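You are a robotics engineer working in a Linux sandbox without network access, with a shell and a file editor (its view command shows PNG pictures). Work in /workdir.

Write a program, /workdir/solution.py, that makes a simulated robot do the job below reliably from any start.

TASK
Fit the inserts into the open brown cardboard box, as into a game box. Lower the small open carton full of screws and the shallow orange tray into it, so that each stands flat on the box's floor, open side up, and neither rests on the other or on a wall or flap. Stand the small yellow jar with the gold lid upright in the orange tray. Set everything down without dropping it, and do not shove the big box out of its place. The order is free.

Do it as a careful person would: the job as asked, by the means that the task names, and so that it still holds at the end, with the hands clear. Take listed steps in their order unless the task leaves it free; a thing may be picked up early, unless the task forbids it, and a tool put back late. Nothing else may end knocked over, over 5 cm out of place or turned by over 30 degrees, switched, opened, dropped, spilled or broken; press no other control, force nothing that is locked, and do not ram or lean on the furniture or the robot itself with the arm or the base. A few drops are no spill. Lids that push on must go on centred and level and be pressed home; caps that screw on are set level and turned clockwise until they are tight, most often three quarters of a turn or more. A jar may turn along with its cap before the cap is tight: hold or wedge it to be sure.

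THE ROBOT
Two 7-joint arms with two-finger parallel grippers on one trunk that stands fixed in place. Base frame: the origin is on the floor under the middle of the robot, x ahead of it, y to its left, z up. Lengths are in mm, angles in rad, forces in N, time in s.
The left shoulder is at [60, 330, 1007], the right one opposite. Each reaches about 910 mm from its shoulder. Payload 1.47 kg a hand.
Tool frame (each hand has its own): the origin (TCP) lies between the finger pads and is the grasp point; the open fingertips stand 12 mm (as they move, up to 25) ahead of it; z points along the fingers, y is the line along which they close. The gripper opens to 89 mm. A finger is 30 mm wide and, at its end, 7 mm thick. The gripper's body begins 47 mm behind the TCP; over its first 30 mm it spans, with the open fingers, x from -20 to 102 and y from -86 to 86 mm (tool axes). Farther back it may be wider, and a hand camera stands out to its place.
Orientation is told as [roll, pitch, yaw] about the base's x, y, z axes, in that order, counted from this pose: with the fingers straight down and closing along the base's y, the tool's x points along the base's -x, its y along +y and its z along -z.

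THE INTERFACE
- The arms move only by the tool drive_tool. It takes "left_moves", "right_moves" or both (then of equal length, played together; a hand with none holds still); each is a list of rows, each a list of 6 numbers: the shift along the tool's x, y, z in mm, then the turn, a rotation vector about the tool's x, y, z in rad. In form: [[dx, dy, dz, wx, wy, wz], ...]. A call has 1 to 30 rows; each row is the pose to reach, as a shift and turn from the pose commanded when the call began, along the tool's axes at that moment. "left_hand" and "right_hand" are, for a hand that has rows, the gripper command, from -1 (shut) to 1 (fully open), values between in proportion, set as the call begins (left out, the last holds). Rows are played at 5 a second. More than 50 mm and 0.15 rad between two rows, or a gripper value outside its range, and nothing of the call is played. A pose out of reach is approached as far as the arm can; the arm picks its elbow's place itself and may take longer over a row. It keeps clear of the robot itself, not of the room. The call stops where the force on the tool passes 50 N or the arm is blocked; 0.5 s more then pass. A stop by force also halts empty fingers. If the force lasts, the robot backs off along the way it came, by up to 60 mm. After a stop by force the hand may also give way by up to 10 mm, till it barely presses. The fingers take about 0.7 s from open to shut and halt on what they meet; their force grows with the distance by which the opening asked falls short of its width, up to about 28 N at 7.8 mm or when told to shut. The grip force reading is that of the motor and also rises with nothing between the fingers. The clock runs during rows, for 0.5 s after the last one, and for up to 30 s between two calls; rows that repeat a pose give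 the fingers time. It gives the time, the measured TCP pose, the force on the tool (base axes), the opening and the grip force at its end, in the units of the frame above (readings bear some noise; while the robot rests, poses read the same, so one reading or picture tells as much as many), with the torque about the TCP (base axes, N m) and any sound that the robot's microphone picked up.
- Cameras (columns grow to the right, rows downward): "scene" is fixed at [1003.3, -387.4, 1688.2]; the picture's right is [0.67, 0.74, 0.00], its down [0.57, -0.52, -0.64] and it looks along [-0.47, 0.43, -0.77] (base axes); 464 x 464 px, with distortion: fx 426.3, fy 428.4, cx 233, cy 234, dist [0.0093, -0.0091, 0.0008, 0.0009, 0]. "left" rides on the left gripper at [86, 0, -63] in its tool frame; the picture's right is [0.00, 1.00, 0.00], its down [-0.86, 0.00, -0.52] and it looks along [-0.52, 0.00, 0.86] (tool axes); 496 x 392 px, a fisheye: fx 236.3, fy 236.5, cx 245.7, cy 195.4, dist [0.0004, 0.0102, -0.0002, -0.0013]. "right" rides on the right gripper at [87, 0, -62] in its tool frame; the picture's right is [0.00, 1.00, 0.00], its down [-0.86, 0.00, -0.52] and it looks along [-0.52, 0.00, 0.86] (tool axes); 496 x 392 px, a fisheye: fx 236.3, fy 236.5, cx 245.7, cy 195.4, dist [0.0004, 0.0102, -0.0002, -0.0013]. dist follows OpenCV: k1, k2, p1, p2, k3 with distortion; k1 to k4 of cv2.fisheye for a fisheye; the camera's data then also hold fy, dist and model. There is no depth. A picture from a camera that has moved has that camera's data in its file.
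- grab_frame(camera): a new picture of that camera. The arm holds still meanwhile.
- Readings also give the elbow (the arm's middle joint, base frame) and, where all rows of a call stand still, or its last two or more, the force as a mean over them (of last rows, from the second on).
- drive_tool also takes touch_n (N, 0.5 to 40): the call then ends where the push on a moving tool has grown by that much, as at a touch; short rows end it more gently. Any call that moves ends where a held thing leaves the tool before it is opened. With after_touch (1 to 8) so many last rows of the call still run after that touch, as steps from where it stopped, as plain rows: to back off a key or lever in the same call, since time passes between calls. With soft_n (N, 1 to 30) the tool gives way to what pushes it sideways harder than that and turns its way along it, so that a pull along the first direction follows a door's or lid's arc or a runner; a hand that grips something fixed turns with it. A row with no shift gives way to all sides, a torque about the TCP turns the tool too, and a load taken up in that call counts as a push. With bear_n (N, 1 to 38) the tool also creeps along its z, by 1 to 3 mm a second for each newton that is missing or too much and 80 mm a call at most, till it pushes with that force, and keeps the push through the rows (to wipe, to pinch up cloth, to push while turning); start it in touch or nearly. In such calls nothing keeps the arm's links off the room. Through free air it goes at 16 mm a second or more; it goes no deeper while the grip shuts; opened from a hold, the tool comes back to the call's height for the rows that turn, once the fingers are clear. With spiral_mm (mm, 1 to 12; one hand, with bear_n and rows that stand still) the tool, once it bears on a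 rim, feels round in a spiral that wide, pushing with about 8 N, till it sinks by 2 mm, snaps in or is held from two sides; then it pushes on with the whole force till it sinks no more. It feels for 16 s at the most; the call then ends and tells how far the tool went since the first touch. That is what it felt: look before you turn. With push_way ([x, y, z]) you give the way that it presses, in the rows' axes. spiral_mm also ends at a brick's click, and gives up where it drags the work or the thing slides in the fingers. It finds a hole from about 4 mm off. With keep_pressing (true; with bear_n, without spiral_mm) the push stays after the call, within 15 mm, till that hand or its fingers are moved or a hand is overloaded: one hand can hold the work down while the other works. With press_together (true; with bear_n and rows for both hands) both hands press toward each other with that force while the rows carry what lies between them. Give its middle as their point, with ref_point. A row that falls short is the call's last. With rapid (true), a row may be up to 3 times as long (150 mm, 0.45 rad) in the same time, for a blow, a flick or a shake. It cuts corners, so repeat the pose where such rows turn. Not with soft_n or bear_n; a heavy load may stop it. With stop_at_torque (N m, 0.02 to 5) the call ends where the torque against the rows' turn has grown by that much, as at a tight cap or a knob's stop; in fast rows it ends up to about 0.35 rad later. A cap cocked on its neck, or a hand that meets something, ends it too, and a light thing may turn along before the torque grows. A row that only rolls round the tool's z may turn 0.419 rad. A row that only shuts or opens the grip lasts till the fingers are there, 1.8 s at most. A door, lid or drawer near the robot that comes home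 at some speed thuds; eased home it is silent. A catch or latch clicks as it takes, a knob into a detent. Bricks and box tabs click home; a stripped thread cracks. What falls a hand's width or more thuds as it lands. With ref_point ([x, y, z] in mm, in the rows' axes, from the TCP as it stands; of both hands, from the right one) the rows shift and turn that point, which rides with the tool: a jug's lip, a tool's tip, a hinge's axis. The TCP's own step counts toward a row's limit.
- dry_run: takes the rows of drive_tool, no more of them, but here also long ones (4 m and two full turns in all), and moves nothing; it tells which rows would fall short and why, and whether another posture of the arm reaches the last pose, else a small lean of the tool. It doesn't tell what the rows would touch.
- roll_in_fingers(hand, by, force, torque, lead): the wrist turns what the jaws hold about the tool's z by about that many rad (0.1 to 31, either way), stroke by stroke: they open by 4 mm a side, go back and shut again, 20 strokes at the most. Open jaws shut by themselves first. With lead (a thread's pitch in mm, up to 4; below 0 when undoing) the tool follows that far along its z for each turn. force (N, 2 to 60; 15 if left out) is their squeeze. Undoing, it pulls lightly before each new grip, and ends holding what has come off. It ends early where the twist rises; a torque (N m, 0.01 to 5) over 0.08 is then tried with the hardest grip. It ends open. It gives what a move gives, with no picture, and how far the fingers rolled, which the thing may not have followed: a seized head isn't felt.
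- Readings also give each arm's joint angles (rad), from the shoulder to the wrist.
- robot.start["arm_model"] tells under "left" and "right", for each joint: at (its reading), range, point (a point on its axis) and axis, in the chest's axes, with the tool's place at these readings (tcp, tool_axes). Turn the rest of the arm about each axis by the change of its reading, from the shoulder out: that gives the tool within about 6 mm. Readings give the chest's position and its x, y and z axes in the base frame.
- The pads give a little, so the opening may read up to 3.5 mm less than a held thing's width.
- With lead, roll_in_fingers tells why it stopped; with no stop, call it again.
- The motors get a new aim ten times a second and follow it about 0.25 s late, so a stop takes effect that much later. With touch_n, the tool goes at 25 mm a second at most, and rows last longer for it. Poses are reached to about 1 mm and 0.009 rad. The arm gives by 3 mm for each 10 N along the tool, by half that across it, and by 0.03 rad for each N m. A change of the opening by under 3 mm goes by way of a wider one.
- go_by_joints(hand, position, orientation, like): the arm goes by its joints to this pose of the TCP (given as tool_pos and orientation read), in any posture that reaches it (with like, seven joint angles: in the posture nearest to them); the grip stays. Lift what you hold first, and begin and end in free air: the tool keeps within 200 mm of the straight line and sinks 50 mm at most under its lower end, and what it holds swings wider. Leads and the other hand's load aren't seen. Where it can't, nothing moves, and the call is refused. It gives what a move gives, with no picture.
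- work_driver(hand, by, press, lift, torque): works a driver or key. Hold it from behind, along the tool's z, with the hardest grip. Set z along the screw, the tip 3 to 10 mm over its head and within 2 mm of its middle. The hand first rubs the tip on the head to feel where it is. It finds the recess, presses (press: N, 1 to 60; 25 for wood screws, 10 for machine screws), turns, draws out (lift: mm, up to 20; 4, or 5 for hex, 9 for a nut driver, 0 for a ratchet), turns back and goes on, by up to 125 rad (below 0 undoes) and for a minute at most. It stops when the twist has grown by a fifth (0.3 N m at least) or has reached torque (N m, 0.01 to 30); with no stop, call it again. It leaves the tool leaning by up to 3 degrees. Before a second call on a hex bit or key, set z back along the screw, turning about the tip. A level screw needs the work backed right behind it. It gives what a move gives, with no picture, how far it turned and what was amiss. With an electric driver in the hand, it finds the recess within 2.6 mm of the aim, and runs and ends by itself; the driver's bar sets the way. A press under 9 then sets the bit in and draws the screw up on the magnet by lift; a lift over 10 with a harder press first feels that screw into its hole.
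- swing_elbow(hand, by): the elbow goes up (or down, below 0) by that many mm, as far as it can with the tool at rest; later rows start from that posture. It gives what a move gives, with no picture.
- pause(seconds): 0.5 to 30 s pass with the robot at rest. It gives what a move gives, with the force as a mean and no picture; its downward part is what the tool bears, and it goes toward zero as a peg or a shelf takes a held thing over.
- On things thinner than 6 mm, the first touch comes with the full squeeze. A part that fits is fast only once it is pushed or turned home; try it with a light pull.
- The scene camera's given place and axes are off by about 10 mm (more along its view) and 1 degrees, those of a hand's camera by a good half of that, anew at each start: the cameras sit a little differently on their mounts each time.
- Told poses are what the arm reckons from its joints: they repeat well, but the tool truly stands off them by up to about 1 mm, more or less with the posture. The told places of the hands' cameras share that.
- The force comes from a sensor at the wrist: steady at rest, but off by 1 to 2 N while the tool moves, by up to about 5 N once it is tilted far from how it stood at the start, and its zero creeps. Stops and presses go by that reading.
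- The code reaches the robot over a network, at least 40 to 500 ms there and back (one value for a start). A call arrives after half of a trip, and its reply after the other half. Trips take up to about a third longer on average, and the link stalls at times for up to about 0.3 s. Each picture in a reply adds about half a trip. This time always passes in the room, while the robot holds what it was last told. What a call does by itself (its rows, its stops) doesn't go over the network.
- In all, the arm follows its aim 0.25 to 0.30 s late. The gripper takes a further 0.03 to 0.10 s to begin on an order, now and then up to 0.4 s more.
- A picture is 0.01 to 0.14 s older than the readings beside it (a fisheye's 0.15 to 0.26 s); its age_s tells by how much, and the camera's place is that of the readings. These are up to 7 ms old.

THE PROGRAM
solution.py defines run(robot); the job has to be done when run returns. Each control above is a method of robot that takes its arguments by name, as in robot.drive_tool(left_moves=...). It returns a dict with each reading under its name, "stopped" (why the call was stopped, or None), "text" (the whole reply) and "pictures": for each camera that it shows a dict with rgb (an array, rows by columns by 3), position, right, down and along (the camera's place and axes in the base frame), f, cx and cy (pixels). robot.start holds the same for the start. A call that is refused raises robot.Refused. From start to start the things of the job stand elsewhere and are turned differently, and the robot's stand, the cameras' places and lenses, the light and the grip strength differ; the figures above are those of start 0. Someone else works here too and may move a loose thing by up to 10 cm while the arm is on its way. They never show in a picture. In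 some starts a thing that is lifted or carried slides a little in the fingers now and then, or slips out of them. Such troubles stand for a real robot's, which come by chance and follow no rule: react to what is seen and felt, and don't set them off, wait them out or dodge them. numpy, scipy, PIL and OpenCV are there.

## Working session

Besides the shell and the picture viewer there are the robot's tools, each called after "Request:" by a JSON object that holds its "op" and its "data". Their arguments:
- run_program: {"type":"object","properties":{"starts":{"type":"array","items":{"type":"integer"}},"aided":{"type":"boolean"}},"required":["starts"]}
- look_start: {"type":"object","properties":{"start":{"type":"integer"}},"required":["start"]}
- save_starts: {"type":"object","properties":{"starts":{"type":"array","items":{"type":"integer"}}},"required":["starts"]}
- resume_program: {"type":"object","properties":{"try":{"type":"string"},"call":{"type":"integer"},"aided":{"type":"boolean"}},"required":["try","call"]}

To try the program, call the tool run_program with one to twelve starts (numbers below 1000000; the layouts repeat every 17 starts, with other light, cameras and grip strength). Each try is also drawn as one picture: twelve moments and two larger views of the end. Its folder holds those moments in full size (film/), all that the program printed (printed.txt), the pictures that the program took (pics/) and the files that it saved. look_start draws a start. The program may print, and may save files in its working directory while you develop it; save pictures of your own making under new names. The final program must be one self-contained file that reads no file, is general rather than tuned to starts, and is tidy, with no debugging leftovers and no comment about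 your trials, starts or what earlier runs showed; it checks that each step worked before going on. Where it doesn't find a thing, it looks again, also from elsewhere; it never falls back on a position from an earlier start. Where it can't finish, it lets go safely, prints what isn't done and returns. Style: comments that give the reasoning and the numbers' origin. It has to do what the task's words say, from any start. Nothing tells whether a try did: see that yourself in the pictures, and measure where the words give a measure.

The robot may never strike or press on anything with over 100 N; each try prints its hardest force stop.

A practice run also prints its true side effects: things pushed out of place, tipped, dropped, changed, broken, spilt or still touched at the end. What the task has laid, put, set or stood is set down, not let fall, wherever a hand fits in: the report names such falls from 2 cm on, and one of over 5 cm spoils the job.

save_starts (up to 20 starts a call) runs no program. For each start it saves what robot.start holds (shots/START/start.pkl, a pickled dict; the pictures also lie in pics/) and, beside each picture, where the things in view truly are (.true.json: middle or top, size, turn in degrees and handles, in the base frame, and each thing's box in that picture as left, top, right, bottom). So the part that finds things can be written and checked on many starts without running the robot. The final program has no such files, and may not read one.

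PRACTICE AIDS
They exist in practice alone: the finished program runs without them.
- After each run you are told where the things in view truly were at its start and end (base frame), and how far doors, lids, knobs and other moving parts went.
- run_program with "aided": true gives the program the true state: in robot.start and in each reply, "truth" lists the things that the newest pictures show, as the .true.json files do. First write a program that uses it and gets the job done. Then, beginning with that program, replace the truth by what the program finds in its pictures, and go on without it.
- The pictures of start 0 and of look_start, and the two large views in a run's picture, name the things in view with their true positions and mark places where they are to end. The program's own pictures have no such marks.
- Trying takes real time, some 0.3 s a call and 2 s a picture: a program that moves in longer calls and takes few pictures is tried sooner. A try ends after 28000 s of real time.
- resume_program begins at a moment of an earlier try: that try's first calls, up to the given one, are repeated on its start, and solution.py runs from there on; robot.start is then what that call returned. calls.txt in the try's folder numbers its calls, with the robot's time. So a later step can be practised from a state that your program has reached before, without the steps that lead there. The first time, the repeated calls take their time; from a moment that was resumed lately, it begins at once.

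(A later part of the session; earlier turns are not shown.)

```bash
cd /workdir && cat build.sh && wc -l src/*.py && cat src/p1_head.py
```

```text
#!/bin/bash
cd /workdir
python3 - "$@" <<'Q'
import sys,glob
parts=[open(f).read().strip('\n') for f in sorted(glob.glob('src/p*.py'))]
s=parts[0]+'\n\n\n'+'\n\n\n'.join(parts[1:])+'\n'
if 'dev' in sys.argv: s+=open('dev/hook.py').read()
for a in sys.argv[1:]:
    if a!='dev': s+=open(f'dev/{a}.py').read()
open('solution.py','w').write(s); compile(s,'s','exec'); print(len(s.splitlines()),'lines')
Q
  188 src/p1_head.py
  364 src/p2_vision.py
  182 src/p3_arm.py
  412 src/p4_job.py
 1146 total
"""Fit the screw carton and the orange tray into the cardboard box, and stand the jar in the tray.

The box is deep and leaves the hand only about 10 mm a side, so all rests on close looks by the hand
cameras. Each camera is first calibrated on its own fingers. A thing is found by its colour, and then
measured by fitting a model of its form to the picture's edges. It is seen again just before the
fingers shut, the box is measured again before each descent, the descent ends by touch, and a last
look into the box tells whether the thing stands as asked. A step that fails is taken back and redone.
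"""

import contextlib
import copy
from collections import namedtuple

import cv2
import numpy as np
from scipy.ndimage import map_coordinates, maximum_filter
from scipy.spatial.transform import Rotation

# ---------------------------------------------------------------- measures (mm, rad, N)

BENCH = 850.0                      # height of the bench top
FLOOR = BENCH + 6                  # the big box's floor, over two layers of board
RIM = BENCH + 160                  # the big box's rim
INSIDE = np.array([120.5, 90.5])   # half the big box's inner length and width
REGION = (100, 900, -750, 750)     # x and y limits of the bench's part in front of the robot

# Each thing's own frame has its origin in the middle of its foot and x along its length.
# Its outer form is a stack of rounded rectangles: (height, half length, half width, corner radius).
FORMS = {
    "tray": [(1, 61.5, 42.3, 7), (21, 59.7, 40.9, 5)],
    "carton": [(0, 53, 33, 3), (30, 55, 34, 6), (53, 51.5, 32, 6)],
    "jar": [(1, 21.2, 21.2, 21.2), (72.8, 21.9, 21.9, 21.9)],
    "box": [(0, 125, 95, 1), (80, 143, 113, 30), (160, 126.5, 96.5, 2)],
}
TRAY_FLOOR = (3, 56, 37, 8)        # the flat part of the tray's inside

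# The TCP's height for carrying: the foot of the longest load, the jar, then clears the rim by 20 mm.
CARRY = RIM + 80
HIGH = BENCH + 300   # the same for going to places not yet looked at: over all that stands on the bench

# Poses (x, y, z, yaw) of the left tool. From the lookouts its camera covers its half of the bench.
PARK = (380, 470, HIGH, np.pi)
UNWIND = (420, 400, HIGH + 70, np.pi)   # a move by joints may sink 50 mm
LOOKOUTS = [(450, 420, 1220, 1.5 * np.pi), (430, 20, 1200, 0.5 * np.pi), (560, 400, 1170, np.pi),
            (300, 520, 1200, 1.5 * np.pi), (520, 180, 1170, np.pi), (550, 520, 1150, 1.3 * np.pi)]

UP = np.array([0.0, 0.0, 1.0])
DOWN = np.diag([-1.0, 1.0, -1.0])  # the tool's axes at orientation [0, 0, 0]


# ---------------------------------------------------------------- geometry

def pose_of(place, axes=np.eye(3)):
    pose = np.eye(4)
    pose[:3, :3], pose[:3, 3] = axes, place
    return pose


def turn(vector):
    return Rotation.from_rotvec(vector).as_matrix()


def level(x, y, z, yaw):
    return pose_of([x, y, z], turn(yaw * UP))


def pointing_down(x, y, z, yaw):
    """A pose of the tool with its fingers straight down; at yaw 0 its camera is on the robot's side."""
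    return level(x, y, z, yaw) @ pose_of([0, 0, 0], DOWN)


def raised(pose, by):
    return pose_of(by * UP) @ pose


def rotation_between(first, second):
    return Rotation.from_matrix(first[:3, :3].T @ second[:3, :3]).as_rotvec()


def apply(pose, points):
    return np.asarray(points) @ pose[:3, :3].T + pose[:3, 3]


def inv(pose):
    return np.linalg.inv(pose)


def unit(vectors):
    return vectors / (np.linalg.norm(vectors, axis=-1, keepdims=True) + 1e-9)


def wrap(angle):
    return (angle + np.pi) % (2 * np.pi) - np.pi


def yaw_of(pose):
    """Heading of a thing or of the tool, from its y axis, which stays level when it pitches."""
    return np.arctan2(-pose[0, 1], pose[1, 1])


def tilt_of(pose):
    return np.arccos(np.clip(pose[2, 2], -1, 1))


def grid(*axes):
    return np.stack(np.meshgrid(*axes, indexing="ij"), -1).reshape(-1, len(axes))


def ring(z, half_x, half_y, radius):
    """Corner points of a level rounded rectangle, anticlockwise."""
    angles = grid(np.arange(4), np.linspace(0.01, 0.99, 6)).sum(1) * np.pi / 2
    way = np.stack([np.cos(angles), np.sin(angles)], 1)
    return np.c_[np.sign(way) * [half_x - radius, half_y - radius] + radius * way, np.full(len(way), z)]


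def spaced(loop, count):
    """Evenly spaced points on a closed polygon, and its direction at each."""
    sides = np.roll(loop, -1, 0) - loop
    ends = np.r_[0, np.cumsum(np.linalg.norm(sides, axis=1))]
    at = (np.arange(count) + 0.5) / count * ends[-1]
    side = np.searchsorted(ends, at) - 1
    way = unit(sides[side])
    return loop[side] + way * (at - ends[side])[:, None], way


def form_points(name):
    return np.vstack([ring(*layer) for layer in FORMS[name]])


def widest(name):
    return max(FORMS[name], key=lambda layer: layer[1])


def foot_points(name):
    """Points round the place that a thing takes up on the ground."""
    return spaced(ring(0, *widest(name)[1:]), 40)[0]


def top_of(name, pose):
    return pose[2, 3] + FORMS[name][-1][0]


def middle_of(name):
    return FORMS[name][-1][0] / 2 * UP


def beyond(pose, layer, points):
    """Seen from above, how far points lie outside a layer of a standing thing (below 0: inside)."""
    _, half_x, half_y, radius = layer
    over = np.abs(apply(inv(pose), points)[..., :2]) - [half_x - radius, half_y - radius]
    return np.linalg.norm(np.maximum(over, 0), axis=-1) + np.minimum(over.max(-1), 0) - radius


# ---------------------------------------------------------------- the gripper's shape

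def finger_reach(opening):
    """How far the fingertips stand ahead of the TCP, and y and z of the outer knuckle.

    The fingers ride on 55 mm links that lean out by 0.70 rad when open: that gives the
    stated 12 mm when open and 24.5 mm when shut. The knuckle swings with them.
    """
    lean = np.arcsin((35.5 - (89 - opening) / 2) / 55)
    swing = 1.08 - lean
    return 55 * np.cos(lean) - 30, 33.5 + 55 * np.cos(swing), -91 + 57 * np.sin(swing)


def finger_blocks(opening):
    """Corner points of the two fingers and of their links, in tool axes."""
    tip, knuckle_y, knuckle_z = finger_reach(opening)
    pad = opening / 2
    finger = grid([-15.5, 15.5], [pad, pad + 14], [tip - 42, tip])
    links = np.vstack([grid([-14, 14], [pad, pad + 20], [tip - 42]), grid([-8, 8], [knuckle_y], [knuckle_z]),
                       grid([-14, 14], [12, 50], [-60])])
    return [block * [1, side, 1] for side in (-1, 1) for block in (finger, links)]


# The rest of the hand in tool axes: its body, the camera and the block opposite the camera.
BODY = grid([-28, 28], [-53, 53], [-160, -47])
CAMERA = np.array([[x, y, z] for x, z in ((108.5, -88), (94, -65), (74, -79), (30, -125)) for y in (-13, 13)])
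BACK_BLOCK = grid([-54, -25], [-22, 22], [-125, -81])


def hand_points(opening):
    """Points all over the hand, close enough that no corner of the box can poke in far between them."""
    shares = np.array([0, 0.25, 0.5])[:, None, None, None]
    points = [(block * (1 - shares) + block[:, None] * shares).reshape(-1, 3)
              for block in finger_blocks(opening) + [BODY, CAMERA, BACK_BLOCK]]
    return np.unique(np.vstack(points).round(1), axis=0)
```

```bash
cd /workdir && cat src/p2_vision.py
```

```text
# ---------------------------------------------------------------- pictures

def soft(value, low, high):
    """0 at low, 1 at high and a ramp between them."""
    return np.clip((value - low) / (high - low), 0, 1)


class View:
    """A picture with its camera, and its colours as measured against the bench's wood."""

    def __init__(self, picture, camera=None):
        self.picture = picture
        self.camera = camera if camera is not None else self.told_camera(picture)
        self.eye = self.camera[:3, 3]
        self.in_box = False
        rgb = picture["rgb"].astype(np.float32)
        # Logarithms turn shade, exposure and colour cast into mere offsets.
        logs = np.log(cv2.GaussianBlur(rgb, (0, 0), 0.7) + 8)
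        self.maps = {"light": logs.mean(2), "grey": cv2.GaussianBlur(rgb.mean(2), (0, 0), 0.6) / 100}
        self.chroma = np.stack([logs[..., 0] - logs[..., 1], logs[..., 2] - logs[..., 1]], -1)
        self.clear = np.ones(rgb.shape[:2], np.uint8)
        if picture.get("model") == "fisheye":
            rows, columns = np.indices(self.clear.shape)
            # The lens leaves the picture black from about 1.1 f outward.
            self.clear[np.hypot(columns - picture["cx"], rows - picture["cy"]) > 1.08 * picture["f"]] = 0

    @staticmethod
    def told_camera(picture):
        axes = np.array([picture["right"], picture["down"], picture["along"]]).T
        return pose_of(picture["position"], Rotation.from_matrix(axes).as_matrix())

    def project(self, points):
        x, y, z = np.moveaxis((points - self.eye) @ self.camera[:3, :3], -1, 0)
        picture, k = self.picture, self.picture.get("dist", np.zeros(5))
        off = np.hypot(x, y) + 1e-9
        if picture.get("model") == "fisheye":
            angle = np.minimum(np.arctan2(off, z), 1.6)
            scale = angle * np.polyval([k[3], k[2], k[1], k[0], 1], angle ** 2) / off
        else:   # the tangential terms stay under a pixel and are left out
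            slope = np.minimum(off / np.maximum(z, 1), 2)
            scale = slope * np.polyval([k[4], k[1], k[0], 1], slope ** 2) / off
        return np.stack([picture["f"] * x * scale + picture["cx"],
                         picture.get("fy", picture["f"]) * y * scale + picture["cy"]], -1)

    def read(self, name, pixels):
        return map_coordinates(self.maps[name], [pixels[..., 1], pixels[..., 0]], order=1, mode="nearest")

    def shows(self, pixels):
        return map_coordinates(self.clear, [pixels[..., 1], pixels[..., 0]], order=0, cval=0) > 0

    def outline(self, points, count=64):
        """Points on a convex body's silhouette and its direction there, anticlockwise as seen."""
        ahead = unit(points.mean(0) - self.eye)
        across = unit(np.cross(self.camera[:3, 1], ahead))
        rays = points - self.eye
        flat = rays @ np.stack([across, np.cross(ahead, across)], 1) / np.maximum(rays @ ahead, 1)[:, None]
        hull = cv2.convexHull((flat * 1000).astype(np.float32), clockwise=True, returnPoints=False)
        return spaced(points[hull[:, 0]], count)

    def mask(self, points):
        mask = np.zeros_like(self.clear)
        cv2.fillPoly(mask, [np.round(self.project(self.outline(points, 200)[0])).astype(np.int32)], 1)
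        return mask

    def hide(self, points):
        """Leave out of all fits what lies behind this convex body, with 3 pixels to spare."""
        self.clear = self.clear & (1 - cv2.dilate(self.mask(points), np.ones((7, 7), np.uint8)))

    def only_inside(self, box):
        """This view with all left out that isn't seen through the big box's open top."""
        view = copy.copy(self)
        view.in_box = True
        view.clear = self.clear & self.mask(apply(box, ring(160, *(INSIDE - 2), 1)))
        return view

    def wood_colour(self):
        """The bench's colour: the commonest among the warm, pale pixels that can lie on it."""
        cells = grid(np.arange(*REGION[:2], 10), np.arange(*REGION[2:], 10), [BENCH])
        pixels = self.project(cells)
        pixels = np.round(pixels[self.shows(pixels)]).astype(int)
        red, blue = self.chroma[pixels[:, 1], pixels[:, 0]].T
        light = self.maps["light"][pixels[:, 1], pixels[:, 0]]
        warm = (red > 0.08) & (red < 0.5) & (blue > -0.4) & (blue < 0.05) & (light > np.percentile(light, 30))
        colours = np.stack([red[warm], blue[warm]], 1)
        # The room's floor is of a like beige; the wood is the pinker of the two.
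        pinkness = colours.sum(1)
        return np.median(colours[pinkness >= np.percentile(pinkness, 60)], 0)

    def sort_colours(self, wood):
        """For each thing a map of how much each pixel has its colour (0 to 1)."""
        red, blue = np.moveaxis(self.chroma - wood, -1, 0)
        light = self.maps["light"]
        # Grey, and not near anything green or blue, such as the figures on a lit display.
        tinted = cv2.GaussianBlur(soft(-red, 0.38, 0.5), (0, 0), 5)
        neutral = soft(-red, 0.06, 0.16) * soft(blue, -0.2, -0.05) * soft(tinted, 0.08, 0.02)
        # The heap of screws is speckled whichever way one reads it; a mere edge is so only across itself.
        across, down = np.gradient(light)
        xx, xy, yy = (cv2.GaussianBlur(part, (0, 0), 4) for part in (across ** 2, across * down, down ** 2))
        speckle = np.sqrt(np.maximum((xx + yy) / 2 - np.hypot((xx - yy) / 2, xy), 0))
        glare = soft(self.maps["grey"], 2.25, 2.45)   # the gold lid can mirror a lamp
        self.maps.update(
            red=red, blue=blue,
            tray=soft(red, 0.12, 0.4),
            carton=neutral * (0.4 + 0.6 * soft(speckle, 0.02, 0.045)),
            jar=np.maximum(soft(-blue, 0.15, 0.45) * soft(-red, -0.35, -0.15), 0.8 * glare),
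            box=soft(-blue, 0.04, 0.14) * soft(blue, -0.65, -0.45) * soft(-red, -0.25, -0.1))


# ---------------------------------------------------------------- fitting edges

def rim_edge(pose, layer, count):
    points, way = spaced(ring(*layer), count)
    return apply(pose, points), way @ pose[:3, :3].T


def edges_of(name, pose, view):
    """A thing's telling edges: (points, anticlockwise directions, weights of the maps, signed).

    Where it is signed, the weighted sum of the maps rises outward across the edge.
    """
    if name == "tray":
        return [(*view.outline(apply(pose, form_points(name)), 120), {"red": -1}, True)]
    if name == "carton" and view.in_box:   # its white walls take on the box's brown; the grey screws don't
        return [(*rim_edge(pose, (54, 51.5, 32, 8), 120), {"red": 1.5, "blue": -1.5}, True)]
    if name == "carton":   # dark inside, and white card or wood around it
        return [(*rim_edge(pose, (54, 50.3, 31, 8), 120), {"light": 1}, True),
                (*view.outline(apply(pose, form_points(name)), 60), {"red": 1.5, "blue": -1.5}, True)]
    if name == "jar":      # the lid mirrors the room, so its edges may have either sign
        anyhow = {"light": 0.7, "red": 1, "blue": 1}
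        return [(*view.outline(apply(pose, form_points(name)), 80), anyhow, False),
                (*rim_edge(pose, (72.5, 22, 22, 22), 50), anyhow, False)]
    # The box's rim is a light band 6 mm wide, and its floor meets the walls in a change of shade.
    return [(*rim_edge(pose, (160, *(INSIDE + 0.8), 1), 160), {"light": 1}, True),
            (*rim_edge(pose, (160, *(INSIDE + 6.2), 1), 100), {"light": 0.5, "red": 1.5, "blue": 1.5}, False),
            (*floor_edge(pose, view), {"light": 1.5}, False)]


def floor_edge(pose, view):
    points, way = rim_edge(pose, (6, *INSIDE, 1), 80)
    seen = seen_through_top(pose, view.eye, points)
    return points[seen], way[seen]


def seen_through_top(box, eye, points):
    """Whether the line from each point in the box to the eye passes inside the rim."""
    share = np.clip((RIM - points[..., 2]) / np.maximum(eye[2] - points[..., 2], 1), 0, 1)
    crossing = apply(inv(box), points + share[..., None] * (eye - points))
    return np.all(np.abs(crossing[..., :2]) < INSIDE - 2, axis=-1)


def edge_normals(view, points, way):
    """Where edge points fall in the picture, and the edge's outward normal there."""
    pixels = view.project(points)
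    along = unit(view.project(points + way) - pixels)
    return pixels, np.stack([-along[..., 1], along[..., 0]], -1)


def contrast(view, pixels, normals, weights, signed):
    """The step in the maps across an edge, over the 2.5 pixels that a blurred edge is wide."""
    steps = [weight * (view.read(name, pixels + 1.25 * normals) - view.read(name, pixels - 1.25 * normals))
             for name, weight in weights.items()]
    return sum(steps) if signed else np.sqrt(sum(step ** 2 for step in steps))


def edge_score(view, edges, shifts):
    """How well the picture's edges follow the model's, for each shift of the model."""
    total = 0
    for points, way, weights, signed in edges:
        pixels = view.project(points + shifts[:, None])
        steps = contrast(view, pixels, edge_normals(view, points, way)[1], weights, signed)
        total = total + (np.tanh(steps / 0.3) * view.shows(pixels)).sum(1)
    return total


def find_edges(view, edges, reach):
    """For each model point in sight the picture's edge within reach pixels along its normal."""
    offsets = np.arange(-reach - 1, reach + 1.1, 0.25)
    found = []
    for points, way, weights, signed in edges:
        pixels, normals = edge_normals(view, points, way)
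        line = pixels[:, None] + offsets[:, None] * normals[:, None]
        steps = contrast(view, line, normals[:, None], weights, signed)
        liked = steps * np.exp(-0.5 * (offsets / (1.2 * reach)) ** 2)   # of like edges, the nearer
        best = liked.argmax(1)
        peak = steps[np.arange(len(best)), best]
        crest = np.clip(steps - 0.7 * peak[:, None], 0, None) * (np.abs(offsets - offsets[best, None]) < 1.6)
        offset = crest @ offsets / (crest.sum(1) + 1e-9)
        weight = soft(peak, 0.04, 0.2) * (np.abs(offsets[best]) <= reach)
        columns = (points, pixels + offset[:, None] * normals, normals, weight)
        found.append([column[view.shows(line).all(1)] for column in columns])
    return [np.concatenate(column) for column in zip(*found)]


def fit(view, edges_at, start, leeway, pivot=(0, 0, 0), reaches=(6, 4, 3, 2, 2)):
    """Move a model till its edges lie on the picture's: gives its pose and the share that agree.

    leeway is how far it may be expected to move along and about its own axes, turning about pivot.
    """
    leeway, pivot = np.array(leeway, float), np.array(pivot, float)

    def placed(move):
        axes = turn(move[3:] * leeway[3:])
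        return start @ pose_of(move[:3] * leeway[:3] + pivot - axes @ pivot, axes)

    move = np.zeros(6)
    for reach in reaches:
        points, seen, normals, weight = find_edges(view, edges_at(placed(move)), reach)
        if len(points) < 20:
            return start, 0.0
        own = apply(inv(placed(move)), points)

        def misses(move):
            return ((view.project(apply(placed(move), own)) - seen) * normals).sum(1)

        for _ in range(3):
            miss = misses(move)
            slopes = np.stack([(misses(move + 1e-3 * axis) - miss) / 1e-3 for axis in np.eye(6)], 1)
            trust = weight / (1 + (miss / (0.4 * reach)) ** 2)
            move = move - np.linalg.solve(slopes.T * trust @ slopes + np.eye(6), slopes.T * trust @ miss + move)
    return placed(move), float(np.mean((np.abs(misses(move)) < 1.3) & (weight > 0.2)))


# ---------------------------------------------------------------- finding things

def likely_places(view, name, base, near, radius):
    """Where a patch of the thing's colour and about its size shows, best first."""
    xs, ys = np.arange(*REGION[:2], 6.0), np.arange(*REGION[2:], 6.0)
    cells = grid(xs, ys, [base + middle_of(name)[2]]).reshape(len(xs), len(ys), 3)
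    pixels = view.project(cells)
    shown = view.shows(pixels).astype(float)
    colour = view.read(name, pixels) * shown
    width = FORMS[name][0][2] / 6

    def mean_over(size):
        return cv2.GaussianBlur(colour, (0, 0), size) / np.maximum(cv2.GaussianBlur(shown, (0, 0), size), 0.5)

    patch = mean_over(0.7 * width) - 0.8 * mean_over(1.8 * width)
    if near is not None:
        patch[np.linalg.norm(cells[..., :2] - near[:2], axis=-1) > radius] = 0
    peaks = (patch == maximum_filter(patch, int(1.5 * width) + 2)) & (patch > 0.04)
    return cells[peaks][np.argsort(-patch[peaks])][:6, :2]


def colour_score(view, name, pose, shifts):
    """How much more of the thing's colour lies inside its silhouette than around it, for each shift."""
    edge, way = view.outline(apply(pose, form_points(name)), 40)
    outward, middle = unit(np.cross(edge - view.eye, way)), edge.mean(0)
    margin = 2 + FORMS[name][0][2] / 12
    # The tray's floor may be all glare, so its walls count the more.
    core = 0.15 if name == "tray" else 0.6
    bands = [(edge - 0.7 * margin * outward, 1 - core), (middle + (edge - middle) * np.resize([[0.3], [0.65]], (40, 1)), core),
             (edge + margin * outward, -0.8)]
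    score = 0
    for points, weight in bands:
        pixels = view.project(points + shifts[:, None])
        shown = view.shows(pixels)
        score = score + weight * (view.read(name, pixels) * shown).sum(1) / np.maximum(shown.sum(1), 26)
    return score


def best_shift(score, poses, span, step):
    """The best of these poses on a level grid around them."""
    offsets = np.arange(-span, span + step / 2, step)
    shifts = grid(offsets, offsets, [0])
    scores = np.array([score(pose, shifts) for pose in poses])
    which, where = np.unravel_index(scores.argmax(), scores.shape)
    return pose_of(shifts[where]) @ poses[which]


def settle(view, name, rough, span, swing):
    """A standing thing's exact pose within span and swing of a rough one, with its edge and colour scores."""
    turns = [0] if name == "jar" else np.linspace(-swing, swing, 2 * int(swing / (0.02 if name == "box" else 0.04)) + 1)
    pose = best_shift(lambda pose, shifts: edge_score(view, edges_of(name, pose, view), shifts),
                      [rough @ level(0, 0, 0, angle) for angle in turns], span, min(2, span / 6))
    # A little play in height and lean takes up what is left of the camera's own error.
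    pose, support = fit(view, lambda pose: edges_of(name, pose, view), pose,
                        [10, 10, 0.3, 0, 0, 0 if name == "jar" else 0.1], reaches=(4, 3, 2, 2))
    pose = level(*pose[:2, 3], rough[2, 3], yaw_of(pose))
    return pose, support, colour_score(view, name, pose, np.zeros((1, 3)))[0]


def rough_things(view, name, base, near, radius):
    """Rough poses of a small thing, by the fit of its silhouette to the patches of its colour."""
    size = FORMS[name][0][2]
    yaws = [0] if name == "jar" else np.arange(18) * np.pi / 18
    for x, y in likely_places(view, name, base, near, radius):
        rough = best_shift(lambda pose, shifts: colour_score(view, name, pose, shifts),
                           [level(x, y, base, yaw) for yaw in yaws], 0.6 * size, 0.1 * size)
        if colour_score(view, name, rough, np.zeros((1, 3)))[0] > 0.1:
            yield rough


def rough_boxes(view, near, radius):
    """Rough poses of the big box: where, at the rim's height, a light rectangle frames cardboard."""
    step = 3.0
    limits = np.reshape(REGION, (2, 2)) if near is None else near[:2, None] + np.array([-1, 1]) * (radius + 160)
    xs, ys = (np.arange(*limit, step) for limit in limits)
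    cells = grid(xs, ys, [RIM]).reshape(len(xs), len(ys), 3)
    pixels = view.project(cells)
    shown = view.shows(pixels)
    slopes = np.array(np.gradient(cv2.GaussianBlur(view.read("light", pixels), (0, 0), 0.7)))
    slopes *= shown / (np.hypot(*slopes) + 0.05)
    colour = (view.read("box", pixels) - 0.4) * shown
    around = grid(*[np.arange(-52, 53) * step] * 2, [0]).reshape(105, 105, 3)
    yaws, scores = np.arange(0, np.pi, 0.035), []
    for yaw in yaws:
        beyond = (np.abs(around @ turn(yaw * UP))[..., :2] - INSIDE - 1).max(-1)
        inside = soft(-beyond, -step, step)
        score = cv2.filter2D(colour, -1, inside / inside.sum(), borderType=cv2.BORDER_CONSTANT)
        for slope, outward in zip(slopes, np.gradient(-inside)):
            score += cv2.filter2D(slope, -1, outward * step / (4 * INSIDE.sum()), borderType=cv2.BORDER_CONSTANT)
        scores.append(score)
    score, which = np.max(scores, 0), np.argmax(scores, 0)
    peaks = score == maximum_filter(score, 9)
    for k in np.argsort(-score[peaks])[:4]:
        yield level(*cells[peaks][k, :2], BENCH, yaws[which[peaks][k]])


def search(view, name, guess=None):
    """The poses in which the thing may be standing in this view, with their scores, best first.

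    With a guess, the search keeps to its height and to 150 mm around it; else to the bench.
    """
    base, near = (BENCH, None) if guess is None else (guess[2, 3], guess[:3, 3])
    if name == "box":
        roughs, span, swing = list(rough_boxes(view, near, 150)), 18, 0.04
    else:   # the jar's label isn't of its lid's colour, so its rough pose is the rougher
        roughs, span, swing = list(rough_things(view, name, base, near, 150)), 24 if name == "jar" else 16, 0.16
    found = [settle(view, name, rough, span, swing) for rough in roughs]
    if guess is not None:   # also in finer steps, since from near a millimetre is several pixels
        found += [settle(view, name, guess, span, swing), settle(view, name, guess, 3, 0.04)]
    return sorted(found, key=lambda item: -item[1] * item[2])


# ---------------------------------------------------------------- the hand cameras' mounts

def finger_edges(pose):
    """The straight stretches of the open fingers' silhouette as the hand's camera sees them."""
    stretches = [((15.3, 47, 10.5), (15.3, 50.5, 10.5), 4),       # end of the finger
                 ((-11, 44.5, 10.6), (11, 44.5, 10.6), 8),        # end of the pad
                 ((-14.1, 44.5, -23), (-14.1, 44.5, 6), 10),      # far side of the pad
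                 ((15.3, 52.1, 7), (15.3, 52.1, -3), 6),          # near side of the finger
                 ((8.2, 58.4, -5), (8.2, 58.4, -23), 8)]          # near side of its thick part
    points = np.vstack([np.linspace(start, end, count) for start, end, count in stretches])
    way = np.vstack([np.tile(unit(np.subtract(start, end)), (count, 1)) for start, end, count in stretches])
    points, way = np.vstack([points, points * [1, -1, 1]]), np.vstack([way, way * [-1, 1, -1]])
    return [(apply(pose, points), way @ pose[:3, :3].T, {"grey": 2}, True)]


def true_mount(picture, told_mount):
    """The camera's true pose in tool axes, from where the open fingers appear; None if unclear.

    The told mount is off by some 6 mm and 0.01 rad, more than the room in the box allows.
    """
    view = View(picture, told_mount)
    shifts = grid(*[np.arange(-24, 24.1, 1.5)] * 3)
    (points, way, _, _), = finger_edges(np.eye(4))
    pixels, normals = view.project(points + shifts[:, None]), edge_normals(view, points, way)[1]
    darker = view.read("light", pixels + 3 * normals) - view.read("light", pixels - 3 * normals)
    start = pose_of(shifts[np.clip(darker, -0.7, 0.7).mean(1).argmax()])
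    seen, support = fit(view, finger_edges, start, [10, 10, 10, 0.012, 0.012, 0.012],
                        pivot=view.eye - start[:3, 3], reaches=(4, 3, 2, 2))
    return inv(seen) @ told_mount if support > 0.7 else None
```

```bash
cd /workdir && cat src/p3_arm.py
```

```text
# ---------------------------------------------------------------- the arms

class Trouble(Exception):
    """A step has not worked; the message tells what was seen or felt."""


class Arm:
    """One arm with its hand and its camera."""

    def __init__(self, robot, side):
        self.robot, self.side = robot, side
        self.sign = 1 if side == "left" else -1
        self.shoulder = np.add(robot.start["chest position"], [60, 330 * self.sign, 0])
        self.reply = robot.start
        self.told_mount = inv(self.tool) @ View.told_camera(robot.start["pictures"][side])
        self.mount = self.told_mount
        self.wood = None
        self.least_width = 0   # while it carries a thing: the opening under which that has been lost

    def reading(self, name):
        return np.asarray(self.reply[f"{self.side}_{name}"], float)

    @property
    def place(self):
        return self.reading("tool_pos")

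    @property
    def tool(self):
        return pose_of(self.place, Rotation.from_euler("xyz", self.reading("orientation")).as_matrix() @ DOWN)

    @property
    def width(self):
        return float(self.reading("grip_width"))

    @property
    def holding(self):
        return self.least_width > 0

    def polar(self, place):
        """Bearing, level distance and height of a place from the shoulder."""
        x, y, z = place - self.shoulder
        return np.array([np.arctan2(y, x), np.hypot(x, y), z])

    def wrist_turn(self, pose):
        """The tool's heading against the arm's; the last joint can't pass 0 or a full turn."""
        return (yaw_of(pose) - self.polar(pose[:3, 3])[0]) % (2 * np.pi)

    def lean(self, place):
        """The least outward lean of the fingers with which the arm reaches a place.

        By the arm's model the wrist lies 247 mm behind the TCP and 76 mm inward of the tool's
        axis; 638 mm from the shoulder to the wrist still leaves the elbow a little bent.
        """
        _, distance, height = self.polar(place)
        leans = np.linspace(0, 0.7, 141)
        spans = np.hypot(distance - 247 * np.sin(leans) - 76 * np.cos(leans),
                         height + 247 * np.cos(leans) - 76 * np.sin(leans))
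        return leans[np.argmax(spans <= max(638, spans.min()))]

    def leaned(self, pose):
        """The pose as the arm can take it."""
        place = pose[:3, 3]
        bearing = self.polar(place)[0]
        return pose_of(place, turn(self.lean(place) * np.array([np.sin(bearing), -np.cos(bearing), 0])) @ pose[:3, :3])

    def path_to(self, goal, step):
        """Poses at most step apart that swing round the shoulder and keep the wrist off its limit."""
        start = self.tool
        # The last joint's reading tells on which side of its limit the wrist is.
        by_joint = self.sign * self.reading("joint angles")[6] + np.pi
        first = by_joint + wrap(self.wrist_turn(start) - by_joint)
        last = self.wrist_turn(goal)
        if abs(wrap(last - first)) < 0.2:
            last = first + wrap(last - first)
        ends = np.array([[*self.polar(start[:3, 3]), first], [*self.polar(goal[:3, 3]), last]])

        def plain(share):
            bearing, distance, height, wrist = ends[0] + share * (ends[1] - ends[0])
            place = self.shoulder + [distance * np.cos(bearing), distance * np.sin(bearing), height]
            return self.leaned(pointing_down(*place, bearing + wrist))

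        tilts = [rotation_between(plain(0), start), rotation_between(plain(1), self.leaned(goal))]
        fine = [plain(share) @ pose_of([0, 0, 0], turn(tilts[0] + share * (tilts[1] - tilts[0])))
                for share in np.linspace(0, 1, 300)]
        # A row may turn by 0.15 rad; 0.11 leaves room for rounding to these poses.
        rows = np.cumsum([0] + [max(np.linalg.norm((b - a)[:3, 3]) / step, np.linalg.norm(rotation_between(a, b)) / 0.11)
                                for a, b in zip(fine, fine[1:])])
        count = int(rows[-1]) + 1
        return [fine[k] for k in np.searchsorted(rows, np.linspace(0, rows[-1], count + 1)[1:])]

    def play(self, poses, opening=None, **options):
        """Drive through these poses; True if a touch ended it."""
        if opening is not None:
            options[f"{self.side}_hand"] = 2 * opening / 89 - 1
        for first in range(0, len(poses), 30):
            start = self.tool
            rows = [[*(inv(start) @ pose)[:3, 3].tolist(), *rotation_between(start, pose).tolist()]
                    for pose in poses[first:first + 30]]
            self.reply = self.robot.drive_tool(**{f"{self.side}_moves": rows}, **options)
            stopped = self.reply["stopped"]
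            if self.width < self.least_width:
                self.least_width = 0
                raise Trouble("it slipped out of the fingers")
            if stopped and "as much as was asked" in stopped:
                return True
            if stopped:
                raise Trouble(f"the arm stopped: {stopped}")
        return False

    def go(self, goal, step=36, opening=None, **options):
        """Move the tool to a pose, step mm a row; True if a touch ended the move before."""
        for _ in range(3):
            poses = self.path_to(goal, step)
            # The last pose is repeated since the arm follows late and pictures are late too.
            if self.play(poses + poses[-1:], opening, **options):
                return True
            if np.linalg.norm(self.place - goal[:3, 3]) < 2.5 and np.linalg.norm(rotation_between(self.tool, poses[-1])) < 0.03:
                return False
        raise Trouble(f"the {self.side} arm doesn't reach {goal[:3, 3].round()}")

    def rise(self, height, step=25):
        """Straight up, if the tool is lower than that."""
        if self.place[2] < height - 5:
            self.go(pointing_down(*self.place[:2], height, yaw_of(self.tool)), step)

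    def straighten(self):
        """Bring the elbow back over the line from shoulder to wrist.

        Left to itself it sags sideways from move to move, till the shoulder winds round to its stop.
        """
        if abs(self.reading("joint angles")[2]) > 0.25:
            self.reply = self.robot.swing_elbow(hand=self.side, by=200)
        joints = self.reading("joint angles")
        facing = -self.sign * self.polar(self.place)[0]
        if abs(joints[0] - facing) > 1.3 and not self.holding:
            self.go(self.lookout(*UNWIND))
            facing, wrist = -self.sign * self.polar(self.place)[0], self.wrist_turn(self.tool) - np.pi
            with contextlib.suppress(self.robot.Refused):   # then the posture has to do as it is
                self.reply = self.robot.go_by_joints(
                    hand=self.side, position=self.place.tolist(), orientation=self.reading("orientation").tolist(),
                    like=[facing, -0.3, 0, 1.9, 0, 1.6, self.sign * wrist])

    def travel(self, goal, step=36, opening=None):
        """To a pose at or over the carrying height, by a way that stays over it."""
        self.rise(CARRY)
        self.straighten()
        self.go(goal, step, opening)

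    def grip(self, opening):
        self.least_width = 0
        self.play([self.tool] * 4, opening)

    def picture(self):
        return self.robot.grab_frame(camera=self.side)["pictures"][self.side]

    def look(self):
        """What the hand's camera shows beside the hand itself."""
        view = View(self.picture(), self.tool @ self.mount)
        for block in finger_blocks(self.width) + [BODY]:
            view.hide(apply(self.tool, block))
        if self.wood is None:
            self.wood = view.wood_colour()
        view.sort_colours(self.wood)
        return view

    def lookout(self, x, y, z, yaw):
        """A pose given for the left arm, mirrored for the right one."""
        return pointing_down(x, self.sign * y, z, self.sign * yaw)

    def calibrate(self):
        """Find the camera's true mount; a dark background may hide the fingers, so try several."""
        for lookout in LOOKOUTS:
            self.travel(self.lookout(*lookout), opening=89)
            mount = true_mount(self.picture(), self.told_mount)
            if mount is not None:
                self.mount = mount
                return
        raise Trouble(f"the {self.side} camera doesn't show its fingers clearly")

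    def park(self):
        self.rise(PARK[2])
        self.travel(self.lookout(*PARK))
```

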